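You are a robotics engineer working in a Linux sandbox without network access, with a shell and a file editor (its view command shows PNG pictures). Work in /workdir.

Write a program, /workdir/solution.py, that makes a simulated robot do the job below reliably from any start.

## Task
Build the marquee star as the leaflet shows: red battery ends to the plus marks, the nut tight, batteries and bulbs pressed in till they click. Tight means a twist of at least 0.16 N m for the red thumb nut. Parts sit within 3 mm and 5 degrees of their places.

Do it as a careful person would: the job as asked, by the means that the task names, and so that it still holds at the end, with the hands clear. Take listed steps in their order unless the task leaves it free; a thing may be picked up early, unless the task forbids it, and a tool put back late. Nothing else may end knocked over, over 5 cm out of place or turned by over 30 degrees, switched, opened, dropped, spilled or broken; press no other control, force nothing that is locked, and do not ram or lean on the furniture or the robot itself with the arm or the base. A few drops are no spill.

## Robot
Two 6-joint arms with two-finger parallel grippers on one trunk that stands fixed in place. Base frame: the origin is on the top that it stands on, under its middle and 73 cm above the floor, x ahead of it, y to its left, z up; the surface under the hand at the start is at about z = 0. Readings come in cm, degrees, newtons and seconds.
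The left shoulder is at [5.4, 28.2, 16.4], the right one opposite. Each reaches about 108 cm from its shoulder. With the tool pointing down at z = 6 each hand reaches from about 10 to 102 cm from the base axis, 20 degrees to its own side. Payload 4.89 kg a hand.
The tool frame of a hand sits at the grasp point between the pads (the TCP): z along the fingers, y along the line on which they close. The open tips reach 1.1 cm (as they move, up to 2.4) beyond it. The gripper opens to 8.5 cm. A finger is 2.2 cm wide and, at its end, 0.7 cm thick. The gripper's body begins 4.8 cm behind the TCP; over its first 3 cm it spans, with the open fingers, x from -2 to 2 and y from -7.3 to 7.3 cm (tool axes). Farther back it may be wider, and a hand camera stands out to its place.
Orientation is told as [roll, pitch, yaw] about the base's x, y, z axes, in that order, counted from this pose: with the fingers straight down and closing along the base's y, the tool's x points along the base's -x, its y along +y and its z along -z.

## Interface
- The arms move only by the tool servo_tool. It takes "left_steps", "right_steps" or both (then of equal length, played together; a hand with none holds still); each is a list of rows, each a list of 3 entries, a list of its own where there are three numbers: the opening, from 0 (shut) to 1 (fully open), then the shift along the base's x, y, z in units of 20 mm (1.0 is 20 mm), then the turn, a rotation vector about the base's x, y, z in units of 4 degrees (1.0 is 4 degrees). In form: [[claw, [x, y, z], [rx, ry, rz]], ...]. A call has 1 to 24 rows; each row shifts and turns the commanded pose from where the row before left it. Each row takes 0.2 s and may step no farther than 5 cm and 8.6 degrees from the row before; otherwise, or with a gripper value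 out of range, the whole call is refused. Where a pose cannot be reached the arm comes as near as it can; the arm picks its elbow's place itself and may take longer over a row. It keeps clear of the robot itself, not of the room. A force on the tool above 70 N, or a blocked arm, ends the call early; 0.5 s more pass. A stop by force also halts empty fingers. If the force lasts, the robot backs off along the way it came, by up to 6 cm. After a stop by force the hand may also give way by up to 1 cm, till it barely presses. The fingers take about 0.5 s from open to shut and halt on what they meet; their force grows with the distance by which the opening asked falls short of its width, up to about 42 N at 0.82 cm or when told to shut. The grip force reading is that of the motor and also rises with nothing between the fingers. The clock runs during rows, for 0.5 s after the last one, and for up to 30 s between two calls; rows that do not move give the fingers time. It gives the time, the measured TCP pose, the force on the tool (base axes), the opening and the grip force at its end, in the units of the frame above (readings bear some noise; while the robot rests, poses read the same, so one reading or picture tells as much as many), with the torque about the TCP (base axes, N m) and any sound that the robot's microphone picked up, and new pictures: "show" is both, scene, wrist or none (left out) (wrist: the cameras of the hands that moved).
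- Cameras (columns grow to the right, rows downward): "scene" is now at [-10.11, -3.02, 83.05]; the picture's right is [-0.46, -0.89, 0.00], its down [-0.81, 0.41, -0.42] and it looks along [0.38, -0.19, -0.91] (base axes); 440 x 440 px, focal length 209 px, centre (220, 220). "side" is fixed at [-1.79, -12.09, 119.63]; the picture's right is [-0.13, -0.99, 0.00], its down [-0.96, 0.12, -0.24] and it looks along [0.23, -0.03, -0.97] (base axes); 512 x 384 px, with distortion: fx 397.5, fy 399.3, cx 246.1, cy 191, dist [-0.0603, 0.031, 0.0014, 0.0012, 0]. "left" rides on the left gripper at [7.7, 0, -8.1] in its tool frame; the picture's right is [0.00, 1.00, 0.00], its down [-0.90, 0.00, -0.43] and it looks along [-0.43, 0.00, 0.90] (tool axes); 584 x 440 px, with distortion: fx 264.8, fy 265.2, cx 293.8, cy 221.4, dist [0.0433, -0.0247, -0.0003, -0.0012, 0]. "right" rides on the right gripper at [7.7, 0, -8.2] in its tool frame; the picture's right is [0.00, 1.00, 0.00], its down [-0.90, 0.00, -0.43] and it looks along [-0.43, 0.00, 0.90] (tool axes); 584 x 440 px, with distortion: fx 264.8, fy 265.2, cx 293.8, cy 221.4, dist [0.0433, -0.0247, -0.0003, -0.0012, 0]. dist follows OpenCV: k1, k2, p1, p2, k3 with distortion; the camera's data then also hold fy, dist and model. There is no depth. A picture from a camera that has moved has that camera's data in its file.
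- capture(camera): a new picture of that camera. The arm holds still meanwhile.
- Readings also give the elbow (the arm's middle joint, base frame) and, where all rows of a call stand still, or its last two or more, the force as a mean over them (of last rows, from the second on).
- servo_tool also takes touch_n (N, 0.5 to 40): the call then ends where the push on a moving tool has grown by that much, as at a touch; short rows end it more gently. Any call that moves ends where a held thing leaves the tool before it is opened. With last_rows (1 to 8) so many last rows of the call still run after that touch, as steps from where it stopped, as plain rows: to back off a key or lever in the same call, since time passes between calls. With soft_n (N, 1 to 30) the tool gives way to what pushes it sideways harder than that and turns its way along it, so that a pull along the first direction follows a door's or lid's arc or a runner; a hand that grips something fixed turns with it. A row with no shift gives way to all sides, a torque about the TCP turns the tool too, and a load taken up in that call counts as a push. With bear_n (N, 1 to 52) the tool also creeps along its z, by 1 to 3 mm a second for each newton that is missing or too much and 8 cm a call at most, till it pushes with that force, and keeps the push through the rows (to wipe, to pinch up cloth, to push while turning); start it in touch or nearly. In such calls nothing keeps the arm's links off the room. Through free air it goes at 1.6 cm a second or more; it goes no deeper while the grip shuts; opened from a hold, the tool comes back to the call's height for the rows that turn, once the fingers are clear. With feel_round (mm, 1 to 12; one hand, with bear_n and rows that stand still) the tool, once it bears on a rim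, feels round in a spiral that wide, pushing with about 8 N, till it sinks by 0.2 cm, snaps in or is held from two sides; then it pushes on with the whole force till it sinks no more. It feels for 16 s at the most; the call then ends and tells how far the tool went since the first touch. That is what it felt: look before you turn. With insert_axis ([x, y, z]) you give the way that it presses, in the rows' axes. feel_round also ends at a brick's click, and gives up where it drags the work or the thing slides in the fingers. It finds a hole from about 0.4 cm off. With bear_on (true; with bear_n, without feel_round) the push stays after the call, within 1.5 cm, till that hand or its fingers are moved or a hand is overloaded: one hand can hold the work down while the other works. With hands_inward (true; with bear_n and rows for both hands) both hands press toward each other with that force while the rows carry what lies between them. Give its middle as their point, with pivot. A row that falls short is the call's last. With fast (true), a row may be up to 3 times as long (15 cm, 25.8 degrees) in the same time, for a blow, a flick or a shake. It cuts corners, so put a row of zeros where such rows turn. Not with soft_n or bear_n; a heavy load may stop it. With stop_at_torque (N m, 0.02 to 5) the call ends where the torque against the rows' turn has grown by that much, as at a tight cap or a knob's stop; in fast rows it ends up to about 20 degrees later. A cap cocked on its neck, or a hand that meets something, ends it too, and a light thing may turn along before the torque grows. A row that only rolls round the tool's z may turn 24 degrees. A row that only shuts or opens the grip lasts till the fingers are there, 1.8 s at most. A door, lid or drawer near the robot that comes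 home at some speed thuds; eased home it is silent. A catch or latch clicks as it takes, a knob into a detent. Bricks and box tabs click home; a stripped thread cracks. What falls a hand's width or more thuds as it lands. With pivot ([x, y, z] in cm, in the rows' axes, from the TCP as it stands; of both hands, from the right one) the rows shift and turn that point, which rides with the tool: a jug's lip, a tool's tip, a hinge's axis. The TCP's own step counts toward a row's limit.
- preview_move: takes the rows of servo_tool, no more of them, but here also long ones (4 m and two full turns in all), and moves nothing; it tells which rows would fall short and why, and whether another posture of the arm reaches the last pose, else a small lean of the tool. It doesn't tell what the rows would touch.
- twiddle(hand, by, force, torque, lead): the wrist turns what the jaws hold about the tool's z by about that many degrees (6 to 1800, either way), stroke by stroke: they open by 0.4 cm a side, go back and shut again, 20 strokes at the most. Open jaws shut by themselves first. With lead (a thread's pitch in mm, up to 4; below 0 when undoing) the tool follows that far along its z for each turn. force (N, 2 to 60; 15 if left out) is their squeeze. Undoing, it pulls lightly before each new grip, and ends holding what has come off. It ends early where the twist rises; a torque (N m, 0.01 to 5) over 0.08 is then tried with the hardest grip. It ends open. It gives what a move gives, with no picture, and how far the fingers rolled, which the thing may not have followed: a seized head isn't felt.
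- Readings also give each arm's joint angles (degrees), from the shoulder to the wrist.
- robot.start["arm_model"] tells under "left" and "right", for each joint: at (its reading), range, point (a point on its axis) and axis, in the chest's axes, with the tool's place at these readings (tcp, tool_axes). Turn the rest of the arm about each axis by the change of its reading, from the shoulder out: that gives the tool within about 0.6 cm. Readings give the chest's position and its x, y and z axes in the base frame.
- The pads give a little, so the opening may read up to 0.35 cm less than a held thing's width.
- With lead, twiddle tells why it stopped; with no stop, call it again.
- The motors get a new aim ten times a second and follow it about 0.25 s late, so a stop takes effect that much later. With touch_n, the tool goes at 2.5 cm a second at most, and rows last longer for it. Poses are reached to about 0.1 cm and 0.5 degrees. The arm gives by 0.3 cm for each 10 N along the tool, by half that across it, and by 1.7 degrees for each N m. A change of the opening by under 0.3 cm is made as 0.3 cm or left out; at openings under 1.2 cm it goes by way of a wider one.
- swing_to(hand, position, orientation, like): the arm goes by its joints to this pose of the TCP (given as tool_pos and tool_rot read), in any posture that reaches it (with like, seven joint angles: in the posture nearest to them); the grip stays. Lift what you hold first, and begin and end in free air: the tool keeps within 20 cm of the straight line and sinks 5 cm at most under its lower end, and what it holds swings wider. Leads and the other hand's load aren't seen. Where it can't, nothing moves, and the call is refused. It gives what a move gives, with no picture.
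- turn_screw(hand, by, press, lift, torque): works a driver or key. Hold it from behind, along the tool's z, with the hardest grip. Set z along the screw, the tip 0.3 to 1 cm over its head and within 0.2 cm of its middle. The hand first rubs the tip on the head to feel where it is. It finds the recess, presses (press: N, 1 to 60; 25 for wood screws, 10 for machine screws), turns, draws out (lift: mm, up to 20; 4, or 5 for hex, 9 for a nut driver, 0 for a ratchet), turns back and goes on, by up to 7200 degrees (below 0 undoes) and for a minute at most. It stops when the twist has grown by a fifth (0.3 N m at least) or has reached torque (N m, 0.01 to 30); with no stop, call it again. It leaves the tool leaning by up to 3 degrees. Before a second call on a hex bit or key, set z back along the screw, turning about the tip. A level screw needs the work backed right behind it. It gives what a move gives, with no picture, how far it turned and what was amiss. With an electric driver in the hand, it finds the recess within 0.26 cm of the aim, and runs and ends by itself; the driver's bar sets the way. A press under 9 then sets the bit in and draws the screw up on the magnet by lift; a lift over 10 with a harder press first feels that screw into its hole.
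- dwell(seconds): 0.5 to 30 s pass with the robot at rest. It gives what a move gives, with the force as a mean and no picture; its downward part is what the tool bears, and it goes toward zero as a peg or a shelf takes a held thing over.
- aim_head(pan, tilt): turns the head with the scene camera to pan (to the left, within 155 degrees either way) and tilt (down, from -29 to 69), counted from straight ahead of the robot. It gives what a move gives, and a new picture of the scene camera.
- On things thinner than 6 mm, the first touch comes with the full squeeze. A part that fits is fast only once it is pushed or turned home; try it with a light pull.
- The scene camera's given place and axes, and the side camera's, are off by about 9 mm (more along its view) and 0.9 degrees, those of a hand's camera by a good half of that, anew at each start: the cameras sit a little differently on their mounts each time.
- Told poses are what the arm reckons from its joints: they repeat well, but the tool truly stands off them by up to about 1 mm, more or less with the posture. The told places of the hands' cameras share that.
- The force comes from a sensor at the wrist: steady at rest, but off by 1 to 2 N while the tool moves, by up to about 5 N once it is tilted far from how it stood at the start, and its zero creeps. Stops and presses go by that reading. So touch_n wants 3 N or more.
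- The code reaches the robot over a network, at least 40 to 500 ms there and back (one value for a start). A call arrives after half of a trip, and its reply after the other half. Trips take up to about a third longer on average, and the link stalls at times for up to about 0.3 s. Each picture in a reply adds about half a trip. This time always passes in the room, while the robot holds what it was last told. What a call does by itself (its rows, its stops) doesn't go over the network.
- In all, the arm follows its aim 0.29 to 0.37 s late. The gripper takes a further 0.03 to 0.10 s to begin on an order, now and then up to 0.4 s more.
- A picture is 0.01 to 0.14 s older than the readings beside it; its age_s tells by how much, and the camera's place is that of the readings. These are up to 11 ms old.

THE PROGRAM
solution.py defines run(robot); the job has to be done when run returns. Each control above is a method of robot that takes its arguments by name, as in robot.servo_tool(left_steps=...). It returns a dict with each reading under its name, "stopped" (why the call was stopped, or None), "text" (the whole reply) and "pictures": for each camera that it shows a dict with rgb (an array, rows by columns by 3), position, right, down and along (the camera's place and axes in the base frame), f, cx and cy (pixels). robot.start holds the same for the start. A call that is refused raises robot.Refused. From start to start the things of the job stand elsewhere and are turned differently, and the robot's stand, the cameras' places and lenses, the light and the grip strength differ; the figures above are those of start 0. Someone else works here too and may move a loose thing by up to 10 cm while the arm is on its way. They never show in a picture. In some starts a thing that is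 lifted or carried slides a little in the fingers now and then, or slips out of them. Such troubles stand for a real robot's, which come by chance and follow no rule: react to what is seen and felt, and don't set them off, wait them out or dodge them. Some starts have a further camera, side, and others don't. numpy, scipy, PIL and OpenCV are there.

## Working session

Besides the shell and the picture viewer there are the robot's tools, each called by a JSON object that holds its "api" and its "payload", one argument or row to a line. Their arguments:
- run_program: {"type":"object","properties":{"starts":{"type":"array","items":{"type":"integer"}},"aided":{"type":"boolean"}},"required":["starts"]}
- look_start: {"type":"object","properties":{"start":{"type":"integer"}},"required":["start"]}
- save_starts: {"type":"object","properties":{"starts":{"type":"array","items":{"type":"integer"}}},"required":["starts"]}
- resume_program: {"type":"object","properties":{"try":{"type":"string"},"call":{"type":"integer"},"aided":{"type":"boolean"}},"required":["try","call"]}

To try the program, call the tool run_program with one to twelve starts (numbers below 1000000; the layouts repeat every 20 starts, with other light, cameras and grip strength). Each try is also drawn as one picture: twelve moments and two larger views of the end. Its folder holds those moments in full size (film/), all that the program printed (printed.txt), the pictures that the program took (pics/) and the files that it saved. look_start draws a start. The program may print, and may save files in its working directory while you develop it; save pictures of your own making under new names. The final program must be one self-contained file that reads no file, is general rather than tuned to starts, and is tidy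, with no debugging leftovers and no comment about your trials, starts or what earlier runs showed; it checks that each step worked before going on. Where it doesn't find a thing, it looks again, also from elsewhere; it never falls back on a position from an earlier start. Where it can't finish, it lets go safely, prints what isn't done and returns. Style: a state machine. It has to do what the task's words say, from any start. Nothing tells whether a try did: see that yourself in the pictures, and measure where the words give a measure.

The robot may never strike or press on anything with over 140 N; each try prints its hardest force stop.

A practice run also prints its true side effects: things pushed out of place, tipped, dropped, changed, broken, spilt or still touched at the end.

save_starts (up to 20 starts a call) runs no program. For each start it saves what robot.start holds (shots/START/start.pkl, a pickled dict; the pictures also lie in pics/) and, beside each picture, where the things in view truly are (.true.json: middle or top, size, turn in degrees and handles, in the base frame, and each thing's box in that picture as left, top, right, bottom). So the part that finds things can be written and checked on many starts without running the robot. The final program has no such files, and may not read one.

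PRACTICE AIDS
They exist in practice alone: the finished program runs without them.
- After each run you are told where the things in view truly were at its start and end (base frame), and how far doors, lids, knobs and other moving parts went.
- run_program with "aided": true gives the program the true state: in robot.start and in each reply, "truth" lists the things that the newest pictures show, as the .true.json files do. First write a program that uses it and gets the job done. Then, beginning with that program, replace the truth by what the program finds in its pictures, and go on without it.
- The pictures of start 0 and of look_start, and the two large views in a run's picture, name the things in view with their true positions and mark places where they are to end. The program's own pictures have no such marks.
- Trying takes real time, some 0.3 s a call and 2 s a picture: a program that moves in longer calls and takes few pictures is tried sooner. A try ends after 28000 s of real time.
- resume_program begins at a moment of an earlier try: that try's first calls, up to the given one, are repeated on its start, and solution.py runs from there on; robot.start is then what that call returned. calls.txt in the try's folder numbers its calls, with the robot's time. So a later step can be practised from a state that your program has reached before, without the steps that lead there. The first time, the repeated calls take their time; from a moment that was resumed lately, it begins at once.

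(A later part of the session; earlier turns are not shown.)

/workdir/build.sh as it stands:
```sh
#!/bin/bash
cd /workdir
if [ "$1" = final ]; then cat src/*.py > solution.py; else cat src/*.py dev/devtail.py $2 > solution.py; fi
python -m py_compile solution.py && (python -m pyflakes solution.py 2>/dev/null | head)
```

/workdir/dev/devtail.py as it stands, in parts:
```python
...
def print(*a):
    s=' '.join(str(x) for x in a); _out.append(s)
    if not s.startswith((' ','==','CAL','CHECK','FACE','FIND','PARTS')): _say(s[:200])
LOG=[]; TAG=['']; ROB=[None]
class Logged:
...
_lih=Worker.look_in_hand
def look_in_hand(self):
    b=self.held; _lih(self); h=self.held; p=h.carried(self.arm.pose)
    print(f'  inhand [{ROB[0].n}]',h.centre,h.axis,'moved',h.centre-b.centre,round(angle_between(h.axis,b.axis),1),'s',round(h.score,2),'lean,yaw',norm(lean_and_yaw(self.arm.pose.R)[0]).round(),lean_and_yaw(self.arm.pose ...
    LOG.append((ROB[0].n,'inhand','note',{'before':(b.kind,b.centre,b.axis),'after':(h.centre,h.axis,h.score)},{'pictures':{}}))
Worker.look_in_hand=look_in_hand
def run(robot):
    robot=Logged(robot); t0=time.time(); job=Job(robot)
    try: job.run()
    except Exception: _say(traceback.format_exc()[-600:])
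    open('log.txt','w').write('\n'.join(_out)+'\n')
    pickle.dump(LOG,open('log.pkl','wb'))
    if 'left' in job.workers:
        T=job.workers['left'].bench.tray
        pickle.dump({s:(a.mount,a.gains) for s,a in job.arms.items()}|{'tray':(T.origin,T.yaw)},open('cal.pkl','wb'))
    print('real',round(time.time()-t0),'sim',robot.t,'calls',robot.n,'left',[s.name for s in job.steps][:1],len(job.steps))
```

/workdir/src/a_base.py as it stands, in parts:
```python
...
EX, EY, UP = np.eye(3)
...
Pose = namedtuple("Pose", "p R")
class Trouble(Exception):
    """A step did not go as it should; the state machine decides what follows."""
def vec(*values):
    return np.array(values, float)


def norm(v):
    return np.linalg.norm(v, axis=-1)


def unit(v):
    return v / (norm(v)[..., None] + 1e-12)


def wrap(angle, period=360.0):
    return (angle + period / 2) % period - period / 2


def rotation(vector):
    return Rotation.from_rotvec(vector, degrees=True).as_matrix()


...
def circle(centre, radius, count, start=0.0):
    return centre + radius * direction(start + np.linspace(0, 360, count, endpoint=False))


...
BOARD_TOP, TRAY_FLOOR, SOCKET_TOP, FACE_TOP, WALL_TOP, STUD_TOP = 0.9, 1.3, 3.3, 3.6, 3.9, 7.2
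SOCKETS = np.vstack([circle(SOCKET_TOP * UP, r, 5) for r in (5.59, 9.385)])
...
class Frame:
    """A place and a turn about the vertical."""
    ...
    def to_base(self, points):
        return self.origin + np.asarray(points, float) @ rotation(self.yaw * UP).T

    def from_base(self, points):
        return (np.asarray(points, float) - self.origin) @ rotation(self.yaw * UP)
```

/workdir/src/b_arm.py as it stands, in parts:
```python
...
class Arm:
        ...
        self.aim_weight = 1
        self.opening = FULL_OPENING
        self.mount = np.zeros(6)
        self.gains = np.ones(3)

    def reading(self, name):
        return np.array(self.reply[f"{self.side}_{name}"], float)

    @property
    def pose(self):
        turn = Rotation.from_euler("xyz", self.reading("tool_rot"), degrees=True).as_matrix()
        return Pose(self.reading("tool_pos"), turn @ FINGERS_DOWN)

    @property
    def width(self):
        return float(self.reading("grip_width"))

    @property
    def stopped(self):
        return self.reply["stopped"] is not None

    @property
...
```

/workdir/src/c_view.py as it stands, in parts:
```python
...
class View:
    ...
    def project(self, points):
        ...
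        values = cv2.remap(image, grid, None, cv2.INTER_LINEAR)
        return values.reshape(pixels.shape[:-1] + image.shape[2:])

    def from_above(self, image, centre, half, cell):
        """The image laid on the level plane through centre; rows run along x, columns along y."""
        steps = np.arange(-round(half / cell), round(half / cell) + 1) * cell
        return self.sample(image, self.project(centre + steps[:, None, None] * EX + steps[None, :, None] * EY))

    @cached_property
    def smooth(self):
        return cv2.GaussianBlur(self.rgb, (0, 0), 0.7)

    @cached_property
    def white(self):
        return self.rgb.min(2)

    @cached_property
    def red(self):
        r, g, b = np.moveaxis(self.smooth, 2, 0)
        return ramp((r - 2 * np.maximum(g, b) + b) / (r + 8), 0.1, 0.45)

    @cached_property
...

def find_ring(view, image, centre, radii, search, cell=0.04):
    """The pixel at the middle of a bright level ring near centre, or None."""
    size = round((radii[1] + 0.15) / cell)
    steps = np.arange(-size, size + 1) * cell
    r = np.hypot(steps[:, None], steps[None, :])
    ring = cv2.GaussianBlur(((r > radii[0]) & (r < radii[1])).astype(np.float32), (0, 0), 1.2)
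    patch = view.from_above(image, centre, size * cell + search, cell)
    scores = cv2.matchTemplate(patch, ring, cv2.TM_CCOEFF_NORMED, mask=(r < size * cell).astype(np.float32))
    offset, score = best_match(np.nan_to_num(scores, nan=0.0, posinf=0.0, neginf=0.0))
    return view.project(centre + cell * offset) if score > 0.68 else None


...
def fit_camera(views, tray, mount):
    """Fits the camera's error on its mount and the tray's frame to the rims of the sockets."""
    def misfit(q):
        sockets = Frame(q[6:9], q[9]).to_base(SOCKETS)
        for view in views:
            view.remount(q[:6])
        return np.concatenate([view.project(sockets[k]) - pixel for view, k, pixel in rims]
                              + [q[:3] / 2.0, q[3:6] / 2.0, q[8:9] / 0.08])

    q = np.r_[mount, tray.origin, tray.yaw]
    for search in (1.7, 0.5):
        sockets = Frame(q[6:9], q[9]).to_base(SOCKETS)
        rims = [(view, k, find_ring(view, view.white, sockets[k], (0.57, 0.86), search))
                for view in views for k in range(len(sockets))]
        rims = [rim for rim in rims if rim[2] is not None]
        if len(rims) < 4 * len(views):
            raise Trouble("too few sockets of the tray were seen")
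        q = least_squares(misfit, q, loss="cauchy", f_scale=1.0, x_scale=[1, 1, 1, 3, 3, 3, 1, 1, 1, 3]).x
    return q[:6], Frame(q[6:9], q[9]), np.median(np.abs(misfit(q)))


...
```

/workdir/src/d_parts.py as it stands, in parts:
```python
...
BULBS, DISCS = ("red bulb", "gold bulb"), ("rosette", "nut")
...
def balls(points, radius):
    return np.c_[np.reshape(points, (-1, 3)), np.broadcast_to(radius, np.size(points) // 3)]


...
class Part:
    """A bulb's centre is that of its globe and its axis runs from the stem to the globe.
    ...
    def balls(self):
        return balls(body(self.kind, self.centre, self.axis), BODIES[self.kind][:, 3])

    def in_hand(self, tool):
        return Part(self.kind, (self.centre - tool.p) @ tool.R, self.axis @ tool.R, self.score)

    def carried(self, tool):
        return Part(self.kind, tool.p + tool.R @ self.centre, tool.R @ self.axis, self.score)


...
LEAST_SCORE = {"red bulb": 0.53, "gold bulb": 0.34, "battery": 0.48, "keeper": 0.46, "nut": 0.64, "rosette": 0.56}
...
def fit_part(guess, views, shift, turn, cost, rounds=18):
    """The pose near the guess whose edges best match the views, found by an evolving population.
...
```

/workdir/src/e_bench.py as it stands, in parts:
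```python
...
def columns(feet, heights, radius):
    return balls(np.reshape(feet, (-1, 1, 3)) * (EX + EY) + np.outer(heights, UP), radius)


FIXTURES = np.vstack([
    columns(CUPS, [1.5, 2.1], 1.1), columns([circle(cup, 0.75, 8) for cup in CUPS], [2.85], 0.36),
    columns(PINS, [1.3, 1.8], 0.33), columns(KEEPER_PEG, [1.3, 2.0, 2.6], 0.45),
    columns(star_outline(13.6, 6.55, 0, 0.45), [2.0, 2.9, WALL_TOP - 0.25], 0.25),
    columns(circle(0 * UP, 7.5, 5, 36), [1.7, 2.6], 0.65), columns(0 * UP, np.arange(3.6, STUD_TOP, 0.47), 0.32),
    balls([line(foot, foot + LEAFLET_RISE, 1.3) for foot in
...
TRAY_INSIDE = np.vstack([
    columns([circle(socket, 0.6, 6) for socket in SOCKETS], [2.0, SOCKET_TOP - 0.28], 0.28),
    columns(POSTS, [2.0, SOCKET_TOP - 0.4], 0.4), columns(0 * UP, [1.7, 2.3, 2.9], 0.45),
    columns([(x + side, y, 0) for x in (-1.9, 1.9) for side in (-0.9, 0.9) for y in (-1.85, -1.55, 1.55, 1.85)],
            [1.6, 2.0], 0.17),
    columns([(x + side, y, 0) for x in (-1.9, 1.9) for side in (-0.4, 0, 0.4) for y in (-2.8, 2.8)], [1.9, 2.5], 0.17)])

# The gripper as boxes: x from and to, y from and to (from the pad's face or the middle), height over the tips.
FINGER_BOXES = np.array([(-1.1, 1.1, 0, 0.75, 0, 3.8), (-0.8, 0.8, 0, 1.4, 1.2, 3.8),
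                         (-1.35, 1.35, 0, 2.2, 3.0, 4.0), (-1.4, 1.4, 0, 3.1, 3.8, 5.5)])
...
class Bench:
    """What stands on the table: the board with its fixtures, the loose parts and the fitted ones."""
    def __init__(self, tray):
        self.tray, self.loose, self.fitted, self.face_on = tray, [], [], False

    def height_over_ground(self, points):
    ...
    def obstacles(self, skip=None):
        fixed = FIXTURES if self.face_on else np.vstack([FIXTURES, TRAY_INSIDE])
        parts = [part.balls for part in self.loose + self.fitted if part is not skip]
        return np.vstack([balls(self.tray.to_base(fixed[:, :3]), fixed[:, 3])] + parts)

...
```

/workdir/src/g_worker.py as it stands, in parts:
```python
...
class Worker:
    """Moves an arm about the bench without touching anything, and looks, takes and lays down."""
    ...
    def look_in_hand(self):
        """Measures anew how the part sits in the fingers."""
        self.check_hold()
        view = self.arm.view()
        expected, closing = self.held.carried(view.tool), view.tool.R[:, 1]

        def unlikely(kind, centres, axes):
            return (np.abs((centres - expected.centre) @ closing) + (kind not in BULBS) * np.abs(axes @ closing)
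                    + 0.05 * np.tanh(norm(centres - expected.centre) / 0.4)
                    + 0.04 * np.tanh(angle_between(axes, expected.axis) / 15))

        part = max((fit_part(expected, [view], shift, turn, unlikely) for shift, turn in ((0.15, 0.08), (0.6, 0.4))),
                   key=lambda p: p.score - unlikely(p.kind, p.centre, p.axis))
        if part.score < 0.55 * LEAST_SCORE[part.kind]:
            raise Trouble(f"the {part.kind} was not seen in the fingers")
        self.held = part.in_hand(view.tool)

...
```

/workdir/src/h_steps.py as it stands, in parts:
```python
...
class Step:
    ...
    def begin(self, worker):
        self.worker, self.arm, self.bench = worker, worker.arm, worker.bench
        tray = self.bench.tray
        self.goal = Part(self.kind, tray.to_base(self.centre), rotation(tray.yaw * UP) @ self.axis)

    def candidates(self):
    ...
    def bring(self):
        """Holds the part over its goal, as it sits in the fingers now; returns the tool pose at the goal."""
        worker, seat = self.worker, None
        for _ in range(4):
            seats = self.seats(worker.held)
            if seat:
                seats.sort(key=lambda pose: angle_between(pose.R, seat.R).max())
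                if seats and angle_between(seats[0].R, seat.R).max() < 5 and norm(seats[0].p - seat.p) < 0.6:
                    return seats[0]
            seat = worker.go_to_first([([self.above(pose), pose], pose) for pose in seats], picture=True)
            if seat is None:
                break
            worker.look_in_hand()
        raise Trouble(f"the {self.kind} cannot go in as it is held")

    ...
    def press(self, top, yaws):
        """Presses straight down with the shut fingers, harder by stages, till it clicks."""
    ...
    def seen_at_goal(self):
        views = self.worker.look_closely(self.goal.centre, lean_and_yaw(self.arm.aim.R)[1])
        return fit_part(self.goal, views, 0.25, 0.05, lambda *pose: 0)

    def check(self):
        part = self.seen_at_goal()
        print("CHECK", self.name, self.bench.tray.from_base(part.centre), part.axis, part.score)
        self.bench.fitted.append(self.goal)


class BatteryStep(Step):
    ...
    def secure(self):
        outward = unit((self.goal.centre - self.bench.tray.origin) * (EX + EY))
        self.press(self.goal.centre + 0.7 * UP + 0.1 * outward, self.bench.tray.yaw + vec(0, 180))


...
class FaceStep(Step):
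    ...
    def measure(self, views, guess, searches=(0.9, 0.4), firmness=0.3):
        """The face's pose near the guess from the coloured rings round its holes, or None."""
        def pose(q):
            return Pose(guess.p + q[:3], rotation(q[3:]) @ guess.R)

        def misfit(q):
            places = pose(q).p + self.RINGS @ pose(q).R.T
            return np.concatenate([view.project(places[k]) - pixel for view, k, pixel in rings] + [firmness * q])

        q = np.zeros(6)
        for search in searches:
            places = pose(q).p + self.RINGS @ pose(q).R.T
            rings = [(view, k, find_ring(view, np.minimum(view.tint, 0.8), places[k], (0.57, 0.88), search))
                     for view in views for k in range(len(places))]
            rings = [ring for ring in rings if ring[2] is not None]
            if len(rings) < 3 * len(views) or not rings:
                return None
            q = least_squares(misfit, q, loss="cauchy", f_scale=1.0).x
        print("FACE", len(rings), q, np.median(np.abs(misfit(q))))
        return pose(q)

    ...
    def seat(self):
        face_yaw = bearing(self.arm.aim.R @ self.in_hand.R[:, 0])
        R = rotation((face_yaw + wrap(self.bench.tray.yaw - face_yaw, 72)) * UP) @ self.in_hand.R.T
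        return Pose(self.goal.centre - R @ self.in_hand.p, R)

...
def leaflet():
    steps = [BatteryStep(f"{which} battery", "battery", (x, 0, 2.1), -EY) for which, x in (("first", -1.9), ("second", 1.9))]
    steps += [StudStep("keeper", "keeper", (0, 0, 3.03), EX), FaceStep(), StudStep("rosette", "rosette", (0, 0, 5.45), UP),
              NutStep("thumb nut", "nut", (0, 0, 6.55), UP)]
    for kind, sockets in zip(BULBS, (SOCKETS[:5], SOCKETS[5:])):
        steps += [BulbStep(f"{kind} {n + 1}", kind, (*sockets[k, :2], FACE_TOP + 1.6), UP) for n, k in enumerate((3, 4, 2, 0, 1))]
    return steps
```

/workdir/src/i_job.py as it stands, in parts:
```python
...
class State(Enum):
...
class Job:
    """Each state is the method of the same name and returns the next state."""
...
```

View /workdir/view/a.png

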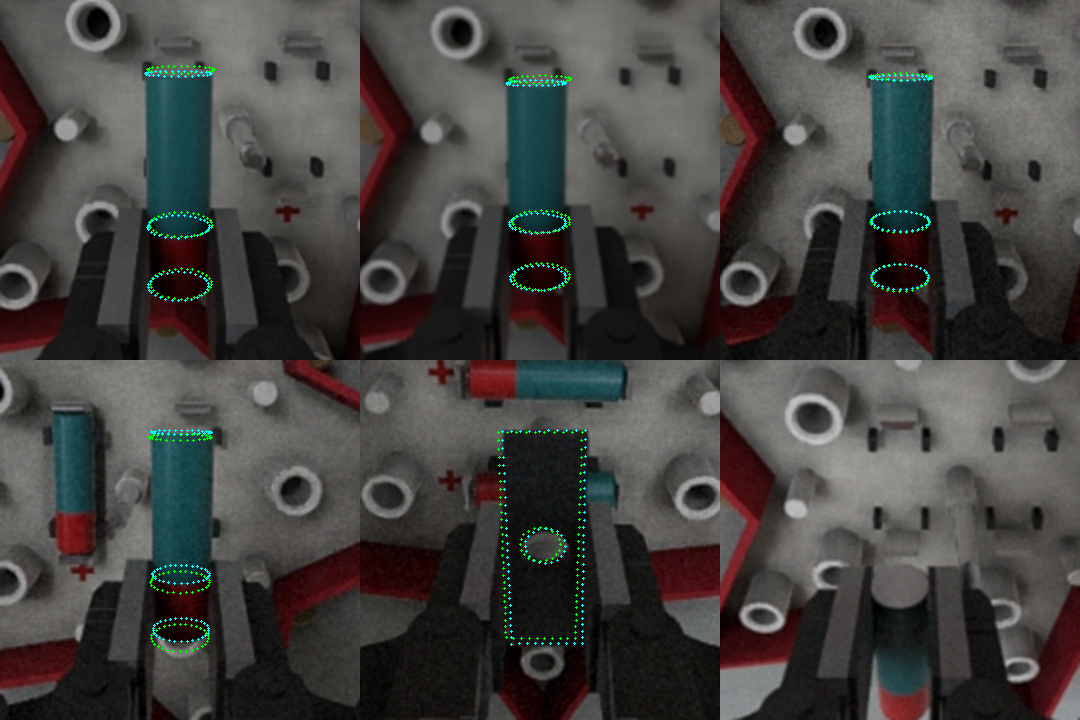

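```bash
cd /workdir && cat > dev/edit.py <<'E'
def sub(f,a,b,n=1):
    f=f if '/' in f else [x for x in __import__('glob').glob('/workdir/src/*.py') if x.split('/')[-1].startswith(f+'_')][0]
    s=open(f).read(); assert s.count(a)>=1,(f,a); assert n==0 or s.count(a)==1,('many',f,a); open(f,'w').write(s.replace(a,b))
E
cat > dev/e.py <<'E'
from edit import sub
sub('h','(("first", -1.9), ("second", 1.9))','(("first", -2.03), ("second", 2.03))')
sub('e','for x in (-1.9, 1.9)','for x in (-2.03, 2.03)',0)
sub('c','''(0, 0), 1.2)
    size, found''','''(0, 0), 1.2)
    plan += np.random.default_rng(0).normal(0, 0.02, plan.shape).astype(np.float32)
    size, found''')
sub('e','''        self.tray, self.loose, self.fitted, self.face_on = tray, [], [], False
''','''        self.tray, self.star, self.loose, self.fitted, self.face_on = tray, tray, [], [], False

    def track(self, views):
        """The star has some play between the board's pins: finds it anew by the rims of its open sockets."""
        rims = SOCKETS + self.face_on * (FACE_TOP - SOCKET_TOP) * UP
        rims = [rim for rim in rims if all(norm(self.star.from_base(part.centre) - rim) > 2.5 for part in self.fitted)]
        found = [(view, rim, find_ring(view, view.ink if self.face_on else view.white, self.star.to_base(rim), 0.6))
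                 for view in views for rim in rims]
        found = [entry for entry in found if entry[2] is not None]

        def moved(q):
            return Frame(self.star.origin + q * (EX + EY), self.star.yaw + q[2])

        def misfit(q):
            return np.concatenate([view.project(moved(q).to_base(rim)) - pixel for view, rim, pixel in found]
                                  + [q * (1.0, 1.0, 0.3)])

        q=least_squares(misfit, np.zeros(3), loss="soft_l1").x
        self.star = moved(q)
        print("  TRACK", len(found), q, np.abs(misfit(q)).max().round(2), self.tray.from_base(self.star.origin), round(self.star.yaw - self.tray.yaw, 2))
''')
sub('c','def find_ring(view, image, centre, radii, search, cell=0.04):','def find_ring(view, image, centre, search, radii=(0.57, 0.87), cell=0.04):')
sub('c','sockets[k], (0.57, 0.86), search)','sockets[k], search)')
sub('h','np.minimum(view.tint, 0.8), places[k], (0.57, 0.88), search)','view.ink, places[k], search)')
sub('c','''    @cached_property
    def beige''','''    @cached_property
    def ink(self):
        return np.minimum(self.tint, 0.8)

    @cached_property
    def beige''')
sub('e','''        fixed = FIXTURES if self.face_on else np.vstack([FIXTURES, TRAY_INSIDE])
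        parts = [part.balls for part in self.loose + self.fitted if part is not skip]
        return np.vstack([balls(self.tray.to_base(fixed[:, :3]), fixed[:, 3])] + parts)''','''        fixed = [(self.tray, FIXTURES), (self.star, FACE_BOSS if self.face_on else TRAY_INSIDE)]
        parts = [part.balls for part in self.loose + self.fitted if part is not skip]
        return np.vstack([balls(frame.to_base(things[:, :3]), things[:, 3]) for frame, things in fixed] + parts)''')
sub('e','''
# The gripper as boxes''','''FACE_BOSS = columns(circle(0 * UP, 1.05, 12), [FACE_TOP + 0.4, FACE_TOP + 1.05], 0.35)

# The gripper as boxes''')
sub('h','''        tray = self.bench.tray
        self.goal = Part(self.kind, tray.to_base(self.centre), rotation(tray.yaw * UP) @ self.axis)
''','''
    @property
    def goal(self):
        star = self.bench.star
        return Part(self.kind, star.to_base(self.centre), rotation(star.yaw * UP) @ self.axis)
''')
sub('h','''            worker.look_in_hand()
''','''            view = self.arm.view()
            worker.look_in_hand(view)
            self.bench.track([view])
''')
sub('h','''        return fit_part(self.goal, views''','''        self.bench.track(views)
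        return fit_part(self.goal, views''')
sub('h','''self.bench.tray.from_base(part.centre), part.axis''','''self.bench.star.from_base(part.centre), part.axis''')
sub('h','''        outward = unit((self.goal.centre - self.bench.tray.origin) * (EX + EY))
        self.press(self.goal.centre + 0.7 * UP + 0.1 * outward, self.bench.tray.yaw + vec(0, 180))''','''        self.press(self.goal.centre + 0.7 * UP, self.bench.star.yaw + vec(0, 180))''')
sub('h','wrap(self.bench.tray.yaw - face_yaw, 72)','wrap(self.bench.star.yaw - face_yaw, 72)')
sub('g','''    def look_in_hand(self):''','''    def look_in_hand(self, view):''')
sub('g','''        view = self.arm.view()
        expected, closing = self.held.carried(view.tool), view.tool.R[:, 1]
''','''        expected, closing = self.held.carried(view.tool), view.tool.R[:, 1]
        sight = unit(expected.centre - view.eye)
''')
sub('g','''            return (np.abs((centres - expected.centre) @ closing) + (kind not in BULBS) * np.abs(axes @ closing)
                    + 0.05 * np.tanh(norm(centres - expected.centre) / 0.4)
''','''            shift = centres - expected.centre
            return (2 * (shift @ closing) ** 2 + (kind not in BULBS) * np.abs(axes @ closing)
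                    + 0.04 * np.tanh(norm(shift) / 0.4) + 0.12 * np.tanh(np.abs(shift @ sight) / 0.4)
''')
sub('g','''        if part.score < 0.55 * LEAST_SCORE[part.kind]:
            raise Trouble(f"the {part.kind} was not seen in the fingers")
        self.held = part.in_hand(view.tool)''','''        if part.score > 0.5 * LEAST_SCORE[part.kind]:
            self.held = part.in_hand(view.tool)''')
f='/workdir/dev/devtail.py'
sub(f,'''def look_in_hand(self):
    b=self.held; _lih(self);''','''def look_in_hand(self,view):
    b=self.held; _lih(self,view);''')
sub(f,'''def run(robot):
    robot=Logged(robot); t0=time.time(); job=Job(robot)
''','''RESUME=None; STATES={}; STOP_AFTER=None
def _dump(job):
    P=lambda L:[(p.kind,p.centre,p.axis,p.score) for p in L]
    STATES[ROB[0].n]=dict(model=ROB[0].start['arm_model'],left=len(job.steps),active=job.active,
        arms={s:(a.mount,a.gains,tuple(a.aim),a.aim_weight,a.opening) for s,a in job.arms.items()},
        benches={s:((w.bench.tray.origin,w.bench.tray.yaw),(w.bench.star.origin,w.bench.star.yaw),P(w.bench.loose),P(w.bench.fitted),w.bench.face_on) for s,w in job.workers.items()})
_ns=Job.next_step
def next_step(self):
    _dump(self); print(f'== next [{ROB[0].n}]')
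    if STOP_AFTER and self.step and self.step.name==STOP_AFTER: return State.END
    return _ns(self)
Job.next_step=next_step
def _restore(job):
    d=RESUME; job.steps=job.steps[len(job.steps)-d['left']:]; job.active=d['active']
    for s,(m,g,aim,w,o) in d['arms'].items(): a=job.arms[s]; a.mount,a.gains,a.aim,a.aim_weight,a.opening=m,g,Pose(*aim),w,o
    for s,(t,st,lo,fi,fo) in d['benches'].items():
        b=Bench(Frame(*t)); b.star=Frame(*st); b.loose=[Part(*p) for p in lo]; b.fitted=[Part(*p) for p in fi]; b.face_on=fo
        job.workers[s]=Worker(job.arms[s],b)
    job.find_tray=lambda: State.NEXT_STEP
def run(robot):
    robot=Logged(robot); t0=time.time()
    if RESUME: robot.start=dict(robot.start,arm_model=RESUME['model']); robot.n=RESUME['n']
    job=Job(robot)
    if RESUME: _restore(job)
''')
sub(f,"    pickle.dump(LOG,","    pickle.dump(STATES,open('states.pkl','wb')); pickle.dump(LOG,")
E
python dev/e.py && cat > resume.sh <<'E'
#!/bin/bash
# usage: resume.sh RUN CALL [stop after step]
cd /workdir
python - "$@" <<'P'
import pickle,sys,base64
S=pickle.load(open(f'runs/{sys.argv[1]}/states.pkl','rb')); n=int(sys.argv[2]); d=S[n]; d['n']=n
open('dev/resume.py','w').write(f"\nimport base64\nRESUME=pickle.loads(base64.b64decode({base64.b64encode(pickle.dumps(d))!r}))\nSTOP_AFTER={sys.argv[3] if len(sys.argv)>3 else None!r}\n")
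P
./build.sh dev dev/resume.py
E
chmod +x resume.sh; ./build.sh; head -8 runs/011_start13/calls.txt; sed -n '120,126p' runs/011_start13/calls.txt
```

```text
1 5.0 s servo_tool
2 7.8 s servo_tool
3 8.0 s preview_move
4 11.4 s servo_tool
5 11.9 s preview_move
6 16.4 s servo_tool
7 17.0 s preview_move
8 20.8 s servo_tool
120 268.8 s preview_move
121 272.0 s servo_tool
122 272.5 s preview_move
123 276.5 s servo_tool
124 281.8 s servo_tool
```

{"api": "run_program", "payload": {
  "starts": [2,6,13],
  "aided": true
}}

```text
start 2: the program ran to its end; ended at 236 s after 126 calls; force stops 0; side effects: none; picture: runs/012_start2/film.png
truly, at the start (base frame, cm): battery keeper middle [25.2, 5.5, 1.9], turned -90.0 degrees; star face middle [25.4, -65.4, 1.8], turned 40.0 degrees; glitter rosette middle [52.1, -3.3, 1.4], turned 136.0 degrees; teal battery middle [43.1, -1.0, 1.6], turned -77.0 degrees; teal battery middle [34.1, 9.5, 1.6], turned 171.0 degrees; red thumb nut middle [43.2, 18.2, 0.7], turned 179.0 degrees; red bulb middle [35.8, 3.6, 1.8], turned 169.0 degrees; red bulb middle [21.6, 15.2, 0.9], turned 15.0 degrees; red bulb middle [17.1, -0.4, 0.9], turned 150.0 degrees; red bulb middle [49.2, -9.8, 1.8], turned 94.0 degrees; red bulb middle [53.8, 6.2, 1.8], turned 65.0 degrees; gold bulb middle [30.3, -6.2, 1.8], turned 140.0 degrees; gold bulb middle [34.5, 16.0, 0.9], turned 109.0 degrees; gold bulb middle [42.7, -11.9, 1.8], turned 45.0 degrees; gold bulb middle [19.2, -18.9, 1.3], turned 127.0 degrees; gold bulb middle [43.0, 13.9, 0.9], turned 129.0 degrees
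truly, at the end (base frame, cm): battery keeper middle [33.2, -32.0, 3.0], turned -90.0 degrees; star face middle [25.4, -65.4, 1.8], turned 40.0 degrees; glitter rosette middle [52.1, -3.3, 1.4], turned 136.0 degrees; teal battery middle [31.1, -32.0, 2.1], turned -90.0 degrees; teal battery middle [35.3, -32.0, 2.1], turned -90.0 degrees; red thumb nut middle [43.2, 18.2, 0.7], turned 179.0 degrees; red bulb middle [35.8, 3.6, 1.8], turned 170.0 degrees; red bulb middle [21.6, 15.2, 0.9], turned 15.0 degrees; red bulb middle [17.1, -0.4, 0.9], turned 150.0 degrees; red bulb middle [49.2, -9.8, 1.8], turned 93.0 degrees; red bulb middle [53.8, 6.2, 1.8], turned 66.0 degrees; gold bulb middle [30.3, -6.2, 1.8], turned 141.0 degrees; gold bulb middle [34.5, 16.0, 0.9], turned 109.0 degrees; gold bulb middle [42.7, -11.9, 1.8], turned 45.0 degrees; gold bulb middle [19.2, -18.9, 1.3], turned 127.0 degrees; gold bulb middle [43.0, 13.9, 0.9], turned 129.0 degrees
star face: the left arm was stopped on its way
real 305 sim 235.6 calls 126 left ['star face'] 13

start 6: the program ran to its end; ended at 194 s after 113 calls; force stops 1, the hardest at 119 N; side effects: none; picture: runs/012_start6/film.png
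truly, at the start (base frame, cm): battery keeper middle [25.2, 5.5, 1.9], turned -90.0 degrees; star face middle [24.4, -61.5, 1.8], turned -7.0 degrees; glitter rosette middle [45.4, 19.6, 0.5], turned -154.0 degrees; teal battery middle [29.1, 19.2, 0.7], turned -179.0 degrees; teal battery middle [36.2, -0.6, 1.6], turned 12.0 degrees; red thumb nut middle [41.4, 7.9, 1.6], turned 89.0 degrees; red bulb middle [36.6, 3.9, 1.8], turned 51.0 degrees; red bulb middle [23.7, -15.0, 1.8], turned 151.0 degrees; red bulb middle [45.0, -0.5, 1.8], turned -13.0 degrees; red bulb middle [20.4, 10.9, 1.5], turned 58.0 degrees; red bulb middle [53.2, -4.5, 1.8], turned -163.0 degrees; gold bulb middle [43.8, -11.5, 1.8], turned -61.0 degrees; gold bulb middle [33.8, -5.8, 1.8], turned 88.0 degrees; gold bulb middle [46.2, 13.8, 0.9], turned 88.0 degrees; gold bulb middle [49.5, -7.4, 1.8], turned 19.0 degrees; gold bulb middle [23.2, 10.7, 1.3], turned 162.0 degrees
truly, at the end (base frame, cm): battery keeper middle [33.2, -32.0, 3.0], turned -91.0 degrees; star face middle [24.4, -61.5, 1.8], turned -7.0 degrees; glitter rosette middle [45.4, 19.6, 0.5], turned -154.0 degrees; teal battery middle [35.3, -32.1, 2.1], turned -90.0 degrees; teal battery middle [31.1, -32.1, 2.1], turned -91.0 degrees; red thumb nut middle [41.3, 7.9, 1.6], turned 89.0 degrees; red bulb middle [36.5, 3.8, 1.8], turned 50.0 degrees; red bulb middle [23.6, -15.0, 1.8], turned 151.0 degrees; red bulb middle [45.0, -0.5, 1.8], turned -14.0 degrees; red bulb middle [20.3, 10.9, 1.5], turned 59.0 degrees; red bulb middle [53.1, -4.5, 1.8], turned -162.0 degrees; gold bulb middle [43.8, -11.5, 1.8], turned -61.0 degrees; gold bulb middle [33.8, -5.8, 1.8], turned 88.0 degrees; gold bulb middle [46.2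, 13.8, 0.9], turned 88.0 degrees; gold bulb middle [49.4, -7.5, 1.8], turned 19.0 degrees; gold bulb middle [23.2, 10.7, 1.3], turned 162.0 degrees
star face: the left arm was stopped on its way
real 267 sim 194.4 calls 113 left ['star face'] 13

start 13: the program ran to its end; ended at 365 s after 155 calls; force stops 0; side effects: none; picture: runs/012_start13/film.png
truly, at the start (base frame, cm): battery keeper middle [25.2, 15.5, 1.9], turned -90.0 degrees; star face middle [31.9, -55.0, 1.8], turned -54.0 degrees; glitter rosette middle [34.2, 11.0, 1.4], turned 91.0 degrees; teal battery middle [18.7, -3.2, 1.3], turned -1.0 degrees; teal battery middle [47.8, -4.5, 1.6], turned -170.0 degrees; red thumb nut middle [48.1, 1.0, 1.6], turned -163.0 degrees; red bulb middle [22.8, 9.7, 1.8], turned 147.0 degrees; red bulb middle [45.6, 21.3, 0.9], turned 99.0 degrees; red bulb middle [33.9, -1.0, 1.8], turned 169.0 degrees; red bulb middle [52.7, 15.3, 1.8], turned 93.0 degrees; red bulb middle [26.7, -2.5, 1.8], turned 110.0 degrees; gold bulb middle [18.7, 5.3, 0.9], turned 170.0 degrees; gold bulb middle [40.7, 12.4, 1.8], turned -137.0 degrees; gold bulb middle [43.5, 8.1, 1.8], turned -146.0 degrees; gold bulb middle [29.5, 20.8, 1.3], turned 133.0 degrees; gold bulb middle [23.4, 20.5, 1.3], turned 92.0 degrees
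truly, at the end (base frame, cm): battery keeper middle [33.2, -21.9, 3.0], turned -90.0 degrees; star face middle [34.5, -21.8, 4.2], turned -90.0 degrees; glitter rosette middle [33.2, -21.8, 5.5], turned 66.0 degrees; teal battery middle [35.3, -21.9, 2.1], turned -90.0 degrees; teal battery middle [31.1, -21.9, 2.1], turned -91.0 degrees; red thumb nut middle [54.5, 8.4, 1.6], turned -159.0 degrees; red bulb middle [22.8, 9.7, 1.8], turned 148.0 degrees; red bulb middle [45.6, 21.3, 0.9], turned 99.0 degrees; red bulb middle [33.8, -0.9, 1.8], turned 170.0 degrees; red bulb middle [52.7, 15.4, 1.8], turned 93.0 degrees; red bulb middle [26.7, -2.4, 1.8], turned 111.0 degrees; gold bulb middle [18.7, 5.3, 0.9], turned 169.0 degrees; gold bulb middle [40.7, 12.4, 1.8], turned -137.0 degrees; gold bulb middle [43.5, 8.1, 1.8], turned -147.0 degrees; gold bulb middle [29.5, 20.8, 1.3], turned 124.0 degrees; gold bulb middle [23.2, 20.6, 1.3], turned 151.0 degrees
thumb nut: the fingers did not close on the nut as expected
real 517 sim 364.5 calls 155 left ['thumb nut'] 11
```

```bash
cd /workdir && for s in 2 6; do echo "--- $s"; tail -n 7 runs/012_start$s/log.txt | cut -c1-330; done; echo; cut -c1-250 runs/012_start13/log.txt | sed -n '/CHECK keeper/,$p'; grep -h -E 'TRACK|inhand' runs/012_start{2,6}/log.txt | cut -c1-200
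```

```text
--- 2
  TRACK 18 [ 0.03  0.03 -0.  ] 0.78 [ 0.01  0.   -0.  ] 0.02
CHECK keeper [0.02 0.   2.9 ] [1.   0.02 0.04] 0.50038093
  goal [ 33.23 -32.04   3.03] true [33.2, -32.0, 3.0] err [ 0.03 -0.04  0.03] tilt 0 yaw -90.0 z [2.8, 3.2]
== next [125]
    [126 235.6] servo_t [38.99, -36.45, 21.3] F [-0.3, 0.4, 0.5] w 2.35 left hand out of reach, approached as far as the arm can: row 3 (row 3: joint 3 at its end (1 is at the shoulder); short by 0.7 cm and 0.0 degrees)
star face: the left arm was stopped on its way
== star face:recover [126 235.6]
--- 6
  TRACK 18 [0.02 0.03 0.01] 0.77 [ 0.   -0.07 -0.02] 0.08
CHECK keeper [ 0.02 -0.02  2.93] [ 1.    0.01 -0.01] 0.50266016
  goal [ 33.14 -32.12   3.03] true [33.2, -32.0, 3.0] err [-0.06 -0.12  0.03] tilt 0 yaw -91.0 z [2.8, 3.2]
== next [112]
    [113 194.4] servo_t [38.94, -36.66, 21.01] F [-0.1, 0.6, -0.5] w 2.23 left hand out of reach, approached as far as the arm can: row 3 (row 3: joint 3 at its end (1 is at the shoulder); short by 1.0 cm and 0.0 degrees) | stops so far: 1, the hardest at 119 N
star face: the left arm was stopped on its way
== star face:recover [113 194.4]

CHECK keeper [0.02 0.04 3.14] [ 1.   -0.03 -0.03] 0.522393
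  goal [ 33.31 -21.98   3.03] true [33.2, -22.1, 3.0] err [0.11 0.12 0.03] tilt 0 yaw -90.0 z [2.8, 3.3]
== next [95]
CAL right 5 [-0.25 -0.68 -0.01 -0.13 -0.09  0.36] Frame(origin=array([ 33.1 , -22.22,   0.03]), yaw=np.float64(0.13832454055617435)) 0.08257100636336645
== star face:locate [107 251.4]
FIND FACE Frame(origin=array([ 30.7 , -55.79,   0.  ]), yaw=np.float64(-36.0)) 0.7171246
FACE 10 [ 0.04  0.    0.09 -0.31  0.08 -0.09] 0.039415905452926836
FACE 20 [ 0.05  0.02  0.08 -0.08 -0.01 -0.09] 0.04971500109019189
== star face:take [112 260.1]
    [115 268.3] {'touch_n': 4.0} [30.75, -55.79, 3.82] F [-0.2, 0.7, 0.2] w 4.4 
    [116 269.8] servo_t [30.75, -55.8, 3.83] F [0.0, 0.6, 0.8] w 2.8 
== star face:fit [117 272.9]
FACE 10 [ 0.05 -0.12  0.05  0.11  0.18  0.24] 0.10567018987544685
    [120 282.0] {'touch_n': 4.0} [33.24, -21.81, 9.99] F [-0.5, 0.1, 2.1] w 2.8 stopped in row 7 (right hand): touch
    [121 290.4] {'bear_n': 8, 'feel_round': 4} [33.06, -21.91, 6.21] F [-0.9, -0.5, 2.5] w 2.8 the right tool went since the first touch: [-0.16, -0.09, -3.76] | stopped in row 1 (right hand): it sank and bears again, or is held from two sides; the c
    [122 291.6] {'touch_n': 4.0} [33.07, -21.91, 6.21] F [-1.0, -1.0, 2.2] w 2.8 stopped in row 1 (right hand): touch
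    [123 292.9] servo_t [33.06, -21.91, 6.2] F [-0.4, -0.5, 0.4] w 3.56 
== star face:secure [124 295.5]
== star face:check [124 295.5]
FACE 18 [-0.11 -0.13  0.27  0.13  0.   -0.09] 0.04839012837553014
CHECK face [0.05 0.23 3.77] [0.13 0.   0.05]
  goal [ 33.26 -21.86   3.54] true [34.5, -21.9, 4.2] err [-1.24  0.04 -0.66] tilt 0 yaw -90.0 z [3.4, 5.1]
== next [127]
== rosette:locate [129 308.3]
  part [34.26 11.21  1.32] [-0.    0.01  1.  ] 0.8 true [34.2, 11.1, 1.4] err [ 0.06  0.11 -0.08] tilt 0 yaw 91.0 z [0.9, 1.8]
== rosette:take [132 313.8]
    [136 322.8] {'touch_n': 4.0} [34.18, 11.19, 3.26] F [0.2, 0.6, 0.1] w 5.56 
    [137 324.8] servo_t [34.18, 11.19, 3.27] F [0.2, 0.3, 0.2] w 3.92 
== rosette:fit [138 327.1]
  inhand [140] [-0.03  0.05  1.89] [-0.02 -0.   -1.  ] moved [-0.03  0.05 -0.02] 1.7 s 0.61 lean,yaw 1.0 -45.0 true [33.2, -22.0, 8.6] err [0.07 0.06 0.06] tilt 1 yaw 66.0 z [8.1, 9.1]
  TRACK 6 [ 0.03  0.23 -0.08] 3.95 [0.08 0.11 0.06] 0.04
    [142 338.3] {'touch_n': 4.0} [33.2, -21.72, 7.44] F [0.2, 0.6, 0.5] w 3.92 stopped in row 14 (left hand): touch
    [143 339.6] servo_t [33.2, -21.72, 7.43] F [0.4, 0.4, 0.0] w 4.4 
== rosette:secure [144 342.1]
== rosette:check [144 342.1]
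  TRACK 20 [-0.    0.05  0.03] 1.14 [0.08 0.16 0.06] 0.07
CHECK rosette [-0.03 -0.02  5.37] [-0.12  0.15  0.98] 0.56332964
  goal [ 33.34 -21.7    5.45] true [33.2, -21.8, 5.5] err [ 0.14  0.1  -0.05] tilt 0 yaw 66.0 z [5.1, 6.0]
== next [147]
== thumb nut:locate [147 346.7]
  part [48.14  1.19  1.62] [ 0.02 -0.01  1.  ] 0.81 true [48.1, 1.0, 1.6] err [0.04 0.19 0.02] tilt 0 yaw -163.0 z [0.9, 2.2]
== thumb nut:take [150 352.9]
    [154 363.2] {'touch_n': 4.0} [48.22, 1.16, 3.71] F [0.7, 0.4, 0.2] w 4.0 
    [155 364.5] servo_t [48.22, 1.16, 3.7] F [0.7, 0.5, 0.1] w 0.0 
thumb nut: the fingers did not close on the nut as expected
== thumb nut:recover [155 364.5]
  inhand [52] [-1.52 -0.    2.4 ] [-0.98  0.    0.21] moved [0. 0. 0.] 0.0 s 0.68 lean,yaw 12.0 -90.0 true [31.4, -31.8, 8.8] err [0.08 0.06 0.04] tilt 11 yaw -90.0 z [8.0, 9.7]
  TRACK 7 [-0.33 -0.31 -0.17] 7.54 [-0.02 -0.01 -0.  ] 0.02
  TRACK 20 [ 0.03 -0.04  0.01] 1.16 [ 0.   -0.05 -0.  ] 0.03
  inhand [94] [ 1.39 -0.09  2.33] [-0.99  0.   -0.15] moved [-0.12 -0.09 -0.07] 3.2 s 0.52 lean,yaw 12.0 -90.0 true [35.1, -32.2, 9.0] err [ 0.04  0.03 -0.13] tilt 12 yaw -91.0 z [8.1, 9.9]
  TRACK 8 [-0.04  0.04 -0.01] 1.0 [-0.03 -0.   -0.  ] 0.01
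  TRACK 16 [ 0.02 -0.01 -0.01] 0.73 [-0.01 -0.02 -0.  ] 0.0
  inhand [118] [-0.03 -0.07  2.  ] [1.   0.   0.06] moved [-0.03 -0.07 -0.02] 3.3 s 0.61 lean,yaw 0.0 -0.0 true [33.2, -32.0, 8.6] err [ 0.   -0.08 -0.16] tilt 0 yaw -90.0 z [8.4, 8.8]
  TRACK 9 [-0.01 -0.01  0.02] 0.62 [-0.02 -0.03 -0.  ] 0.03
  TRACK 18 [ 0.03  0.03 -0.  ] 0.78 [ 0.01  0.   -0.  ] 0.02
  inhand [52] [-1.52 -0.    2.4 ] [-0.98  0.    0.21] moved [0. 0. 0.] 0.0 s 0.68 lean,yaw 12.0 -90.0 true [30.9, -32.4, 8.8] err [0.01 0.14 0.02] tilt 13 yaw -90.0 z [7.9, 9.7]
  TRACK 8 [ 0.15  0.14 -0.08] 4.16 [-0.01 -0.02 -0.02] -0.01
  TRACK 20 [ 0.04 -0.05  0.03] 1.19 [ 0.03 -0.07 -0.02] 0.02
  inhand [81] [ 1.48 -0.08  2.41] [-0.98 -0.   -0.19] moved [-0.04 -0.08  0.01] 1.3 s 0.59 lean,yaw 12.0 -90.0 true [35.3, -32.1, 8.9] err [-0.13 -0.07 -0.06] tilt 1 yaw -90.0 z [8.2, 9.7]
  TRACK 8 [-0.04  0.01 -0.01] 1.2 [-0.01 -0.05 -0.02] 0.01
  TRACK 16 [ 0.02  0.02 -0.01] 0.76 [ 0.02 -0.03 -0.02] 0.0
  inhand [105] [ 0.02 -0.11  2.03] [1.   0.   0.07] moved [ 0.02 -0.11  0.01] 3.9 s 0.59 lean,yaw 0.0 -0.0 true [33.2, -32.2, 8.5] err [-0.05 -0.08 -0.11] tilt 0 yaw -90.0 z [8.3, 8.7]
  TRACK 8 [-0.04 -0.06  0.06] 1.35 [-0.02 -0.09 -0.02] 0.07
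  TRACK 18 [0.02 0.03 0.01] 0.77 [ 0.   -0.07 -0.02] 0.08
```

View /workdir/runs/012_start6/film.png

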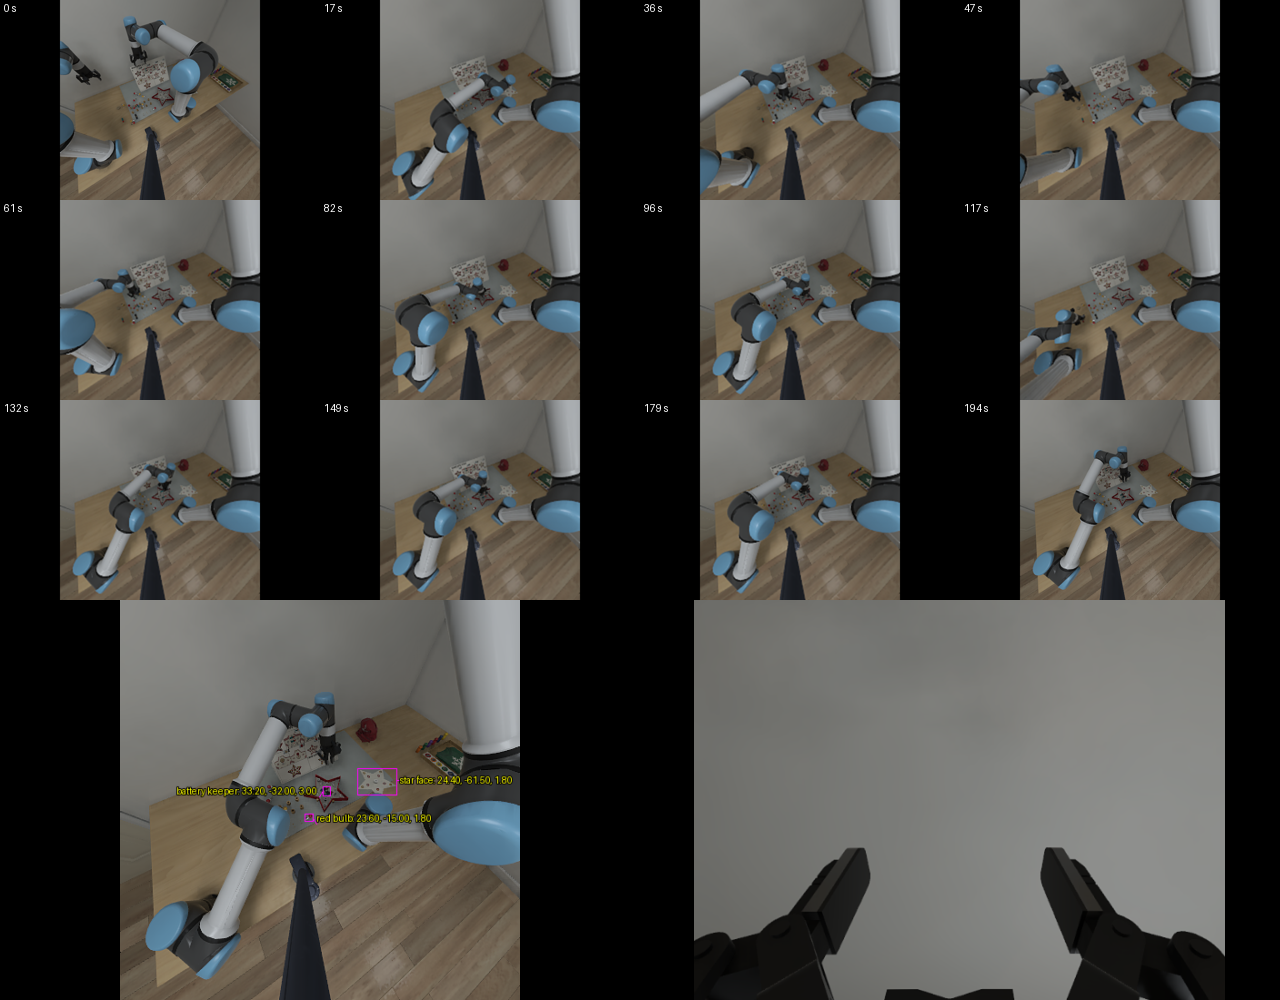

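```bash
cd /workdir && cut -c1-300 runs/012_start6/log.txt | grep -v 'no: ' | sed -n '4,20p' | sed 's/| stops so far.*//'; python - <<'E'
import pickle
L=pickle.load(open('/workdir/runs/012_start6/log.pkl','rb'))
for n,tag,name,kw,r in L:
    if 'stops so far' in r.get('text',''):
        print(n,tag,r['text'][-700:]); break
E
cut -c1-300 runs/012_start2/log.txt | grep -v 'no: ' | sed -n '4,20p'
```

```text
== next [41]
== first battery:locate [41 49.2]
  part [36.14 -0.69  1.67] [0.98 0.2  0.03] 0.68 true [36.2, -0.6, 1.6] err [-0.06 -0.09  0.07] tilt 11 yaw 12.0 z [0.8, 2.4]
== first battery:take [44 60.3]
    [48 68.7] {'touch_n': 4.0} [34.14, -1.12, 3.6] F [-0.6, 0.4, 0.9] w 2.4 
    [49 69.8] servo_t [34.14, -1.12, 3.59] F [-0.7, 0.5, 1.1] w 1.37 
== first battery:fit [50 71.9]
  inhand [52] [-1.52 -0.    2.4 ] [-0.98  0.    0.21] moved [0. 0. 0.] 0.0 s 0.68 lean,yaw 12.0 -90.0 true [30.9, -32.4, 8.8] err [0.01 0.14 0.02] tilt 13 yaw -90.0 z [7.9, 9.7]
  TRACK 8 [ 0.15  0.14 -0.08] 4.16 [-0.01 -0.02 -0.02] -0.01
    [55 82.0] {'touch_n': 3.0} [31.07, -30.07, 5.43] F [0.3, 1.5, 0.3] w 1.37 stopped in row 7 (left hand): touch
    [56 83.1] servo_t [31.07, -30.08, 5.43] F [0.0, 0.9, 0.4] w 1.85 
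== first battery:secure [57 85.2]
    [60 92.7] {'touch_n': 4.0} [31.06, -32.16, 5.88] F [0.0, 1.0, 1.0] w 0.0 stopped in row 12 (left hand): touch
    [61 94.3] {'bear_n': 15} [31.07, -32.15, 5.83] F [-1.8, 4.9, 15.1] w 0.0 
    [62 95.8] {'bear_n': 30} [31.08, -32.13, 5.81] F [-3.9, 10.0, 30.6] w 0.0 
    [63 97.3] {'bear_n': 42} [31.09, -32.14, 5.8] F [-5.9, 13.9, 42.4] w 0.0 
    [64 98.9] {'bear_n': 52} [31.12, -32.29, 5.2] F [-0.9, 0.9, 1.8] w 0.0 heard: snap 
64 first battery:secure  84.94]
right_tool_rot: [0.3, -69.9, -0.3]
right_wrist_force: [-1.0, 0.4, 1.0]
right_mean force: [-0.94, 0.29, 0.92]
right_moment: [0.05, -0.03, 0.07]
right_grip_width: 8.52
right_gripper_force: 0.1
right_joint angles: [21.1, -21.9, 0.0, 66.1, 112.8, 109.7, 7.6]
right_elbow: [-9.08, -47.1, 55.8]
left joints allow a turn about the tool's z of: [230.0, -110.0]
chest position: [0.01, 0.0, 16.39]
chest axes: [[1.0, 0.0, 0.0], [0.0, 1.0, 0.0], [0.0, 0.0, 1.0]]
head pan, tilt: [-29.2, 62.1]
heard: snap
stops so far: 1, the hardest at 119 N
stopped in row 4 (left hand): the force on the tool passed its limit at 119 N (the readings are from after the stop); the commanded pose is now the measured one
== next [41]
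== first battery:locate [41 53.8]
  part [43.12 -0.93  1.62] [ 0.22 -0.98  0.01] 0.68 true [43.1, -1.0, 1.6] err [0.02 0.07 0.02] tilt 11 yaw -77.0 z [0.8, 2.4]
== first battery:take [44 65.9]
    [48 74.1] {'touch_n': 4.0} [42.75, 1.07, 3.6] F [-0.1, -0.1, 0.5] w 2.83 
    [49 75.3] servo_t [42.76, 1.07, 3.62] F [-0.2, -0.2, 1.1] w 1.36 
== first battery:fit [50 77.5]
  inhand [52] [-1.52 -0.    2.4 ] [-0.98  0.    0.21] moved [0. 0. 0.] 0.0 s 0.68 lean,yaw 12.0 -90.0 true [31.4, -31.8, 8.8] err [0.08 0.06 0.04] tilt 11 yaw -90.0 z [8.0, 9.7]
  TRACK 7 [-0.33 -0.31 -0.17] 7.54 [-0.02 -0.01 -0.  ] 0.02
    [55 88.4] {'touch_n': 3.0} [31.2, -30.03, 5.21] F [0.0, 0.1, 0.3] w 1.36 stopped in row 8 (left hand): touch
    [56 90.1] servo_t [31.2, -30.03, 5.21] F [0.0, 0.0, 0.5] w 1.85 
== first battery:secure [57 92.5]
    [60 100.5] {'touch_n': 4.0} [31.19, -32.06, 5.67] F [-0.2, -0.2, 0.6] w 0.0 stopped in row 13 (left hand): touch
    [61 102.1] {'bear_n': 15} [31.2, -32.09, 5.18] F [-1.6, 3.6, 12.7] w 0.0 heard: snap
== first battery:check [62 104.4]
  TRACK 20 [ 0.03 -0.04  0.01] 1.16 [ 0.   -0.05 -0.  ] 0.03
CHECK first battery [-2.08  0.05  2.16] [-0.01 -1.    0.09] 0.6231415
```

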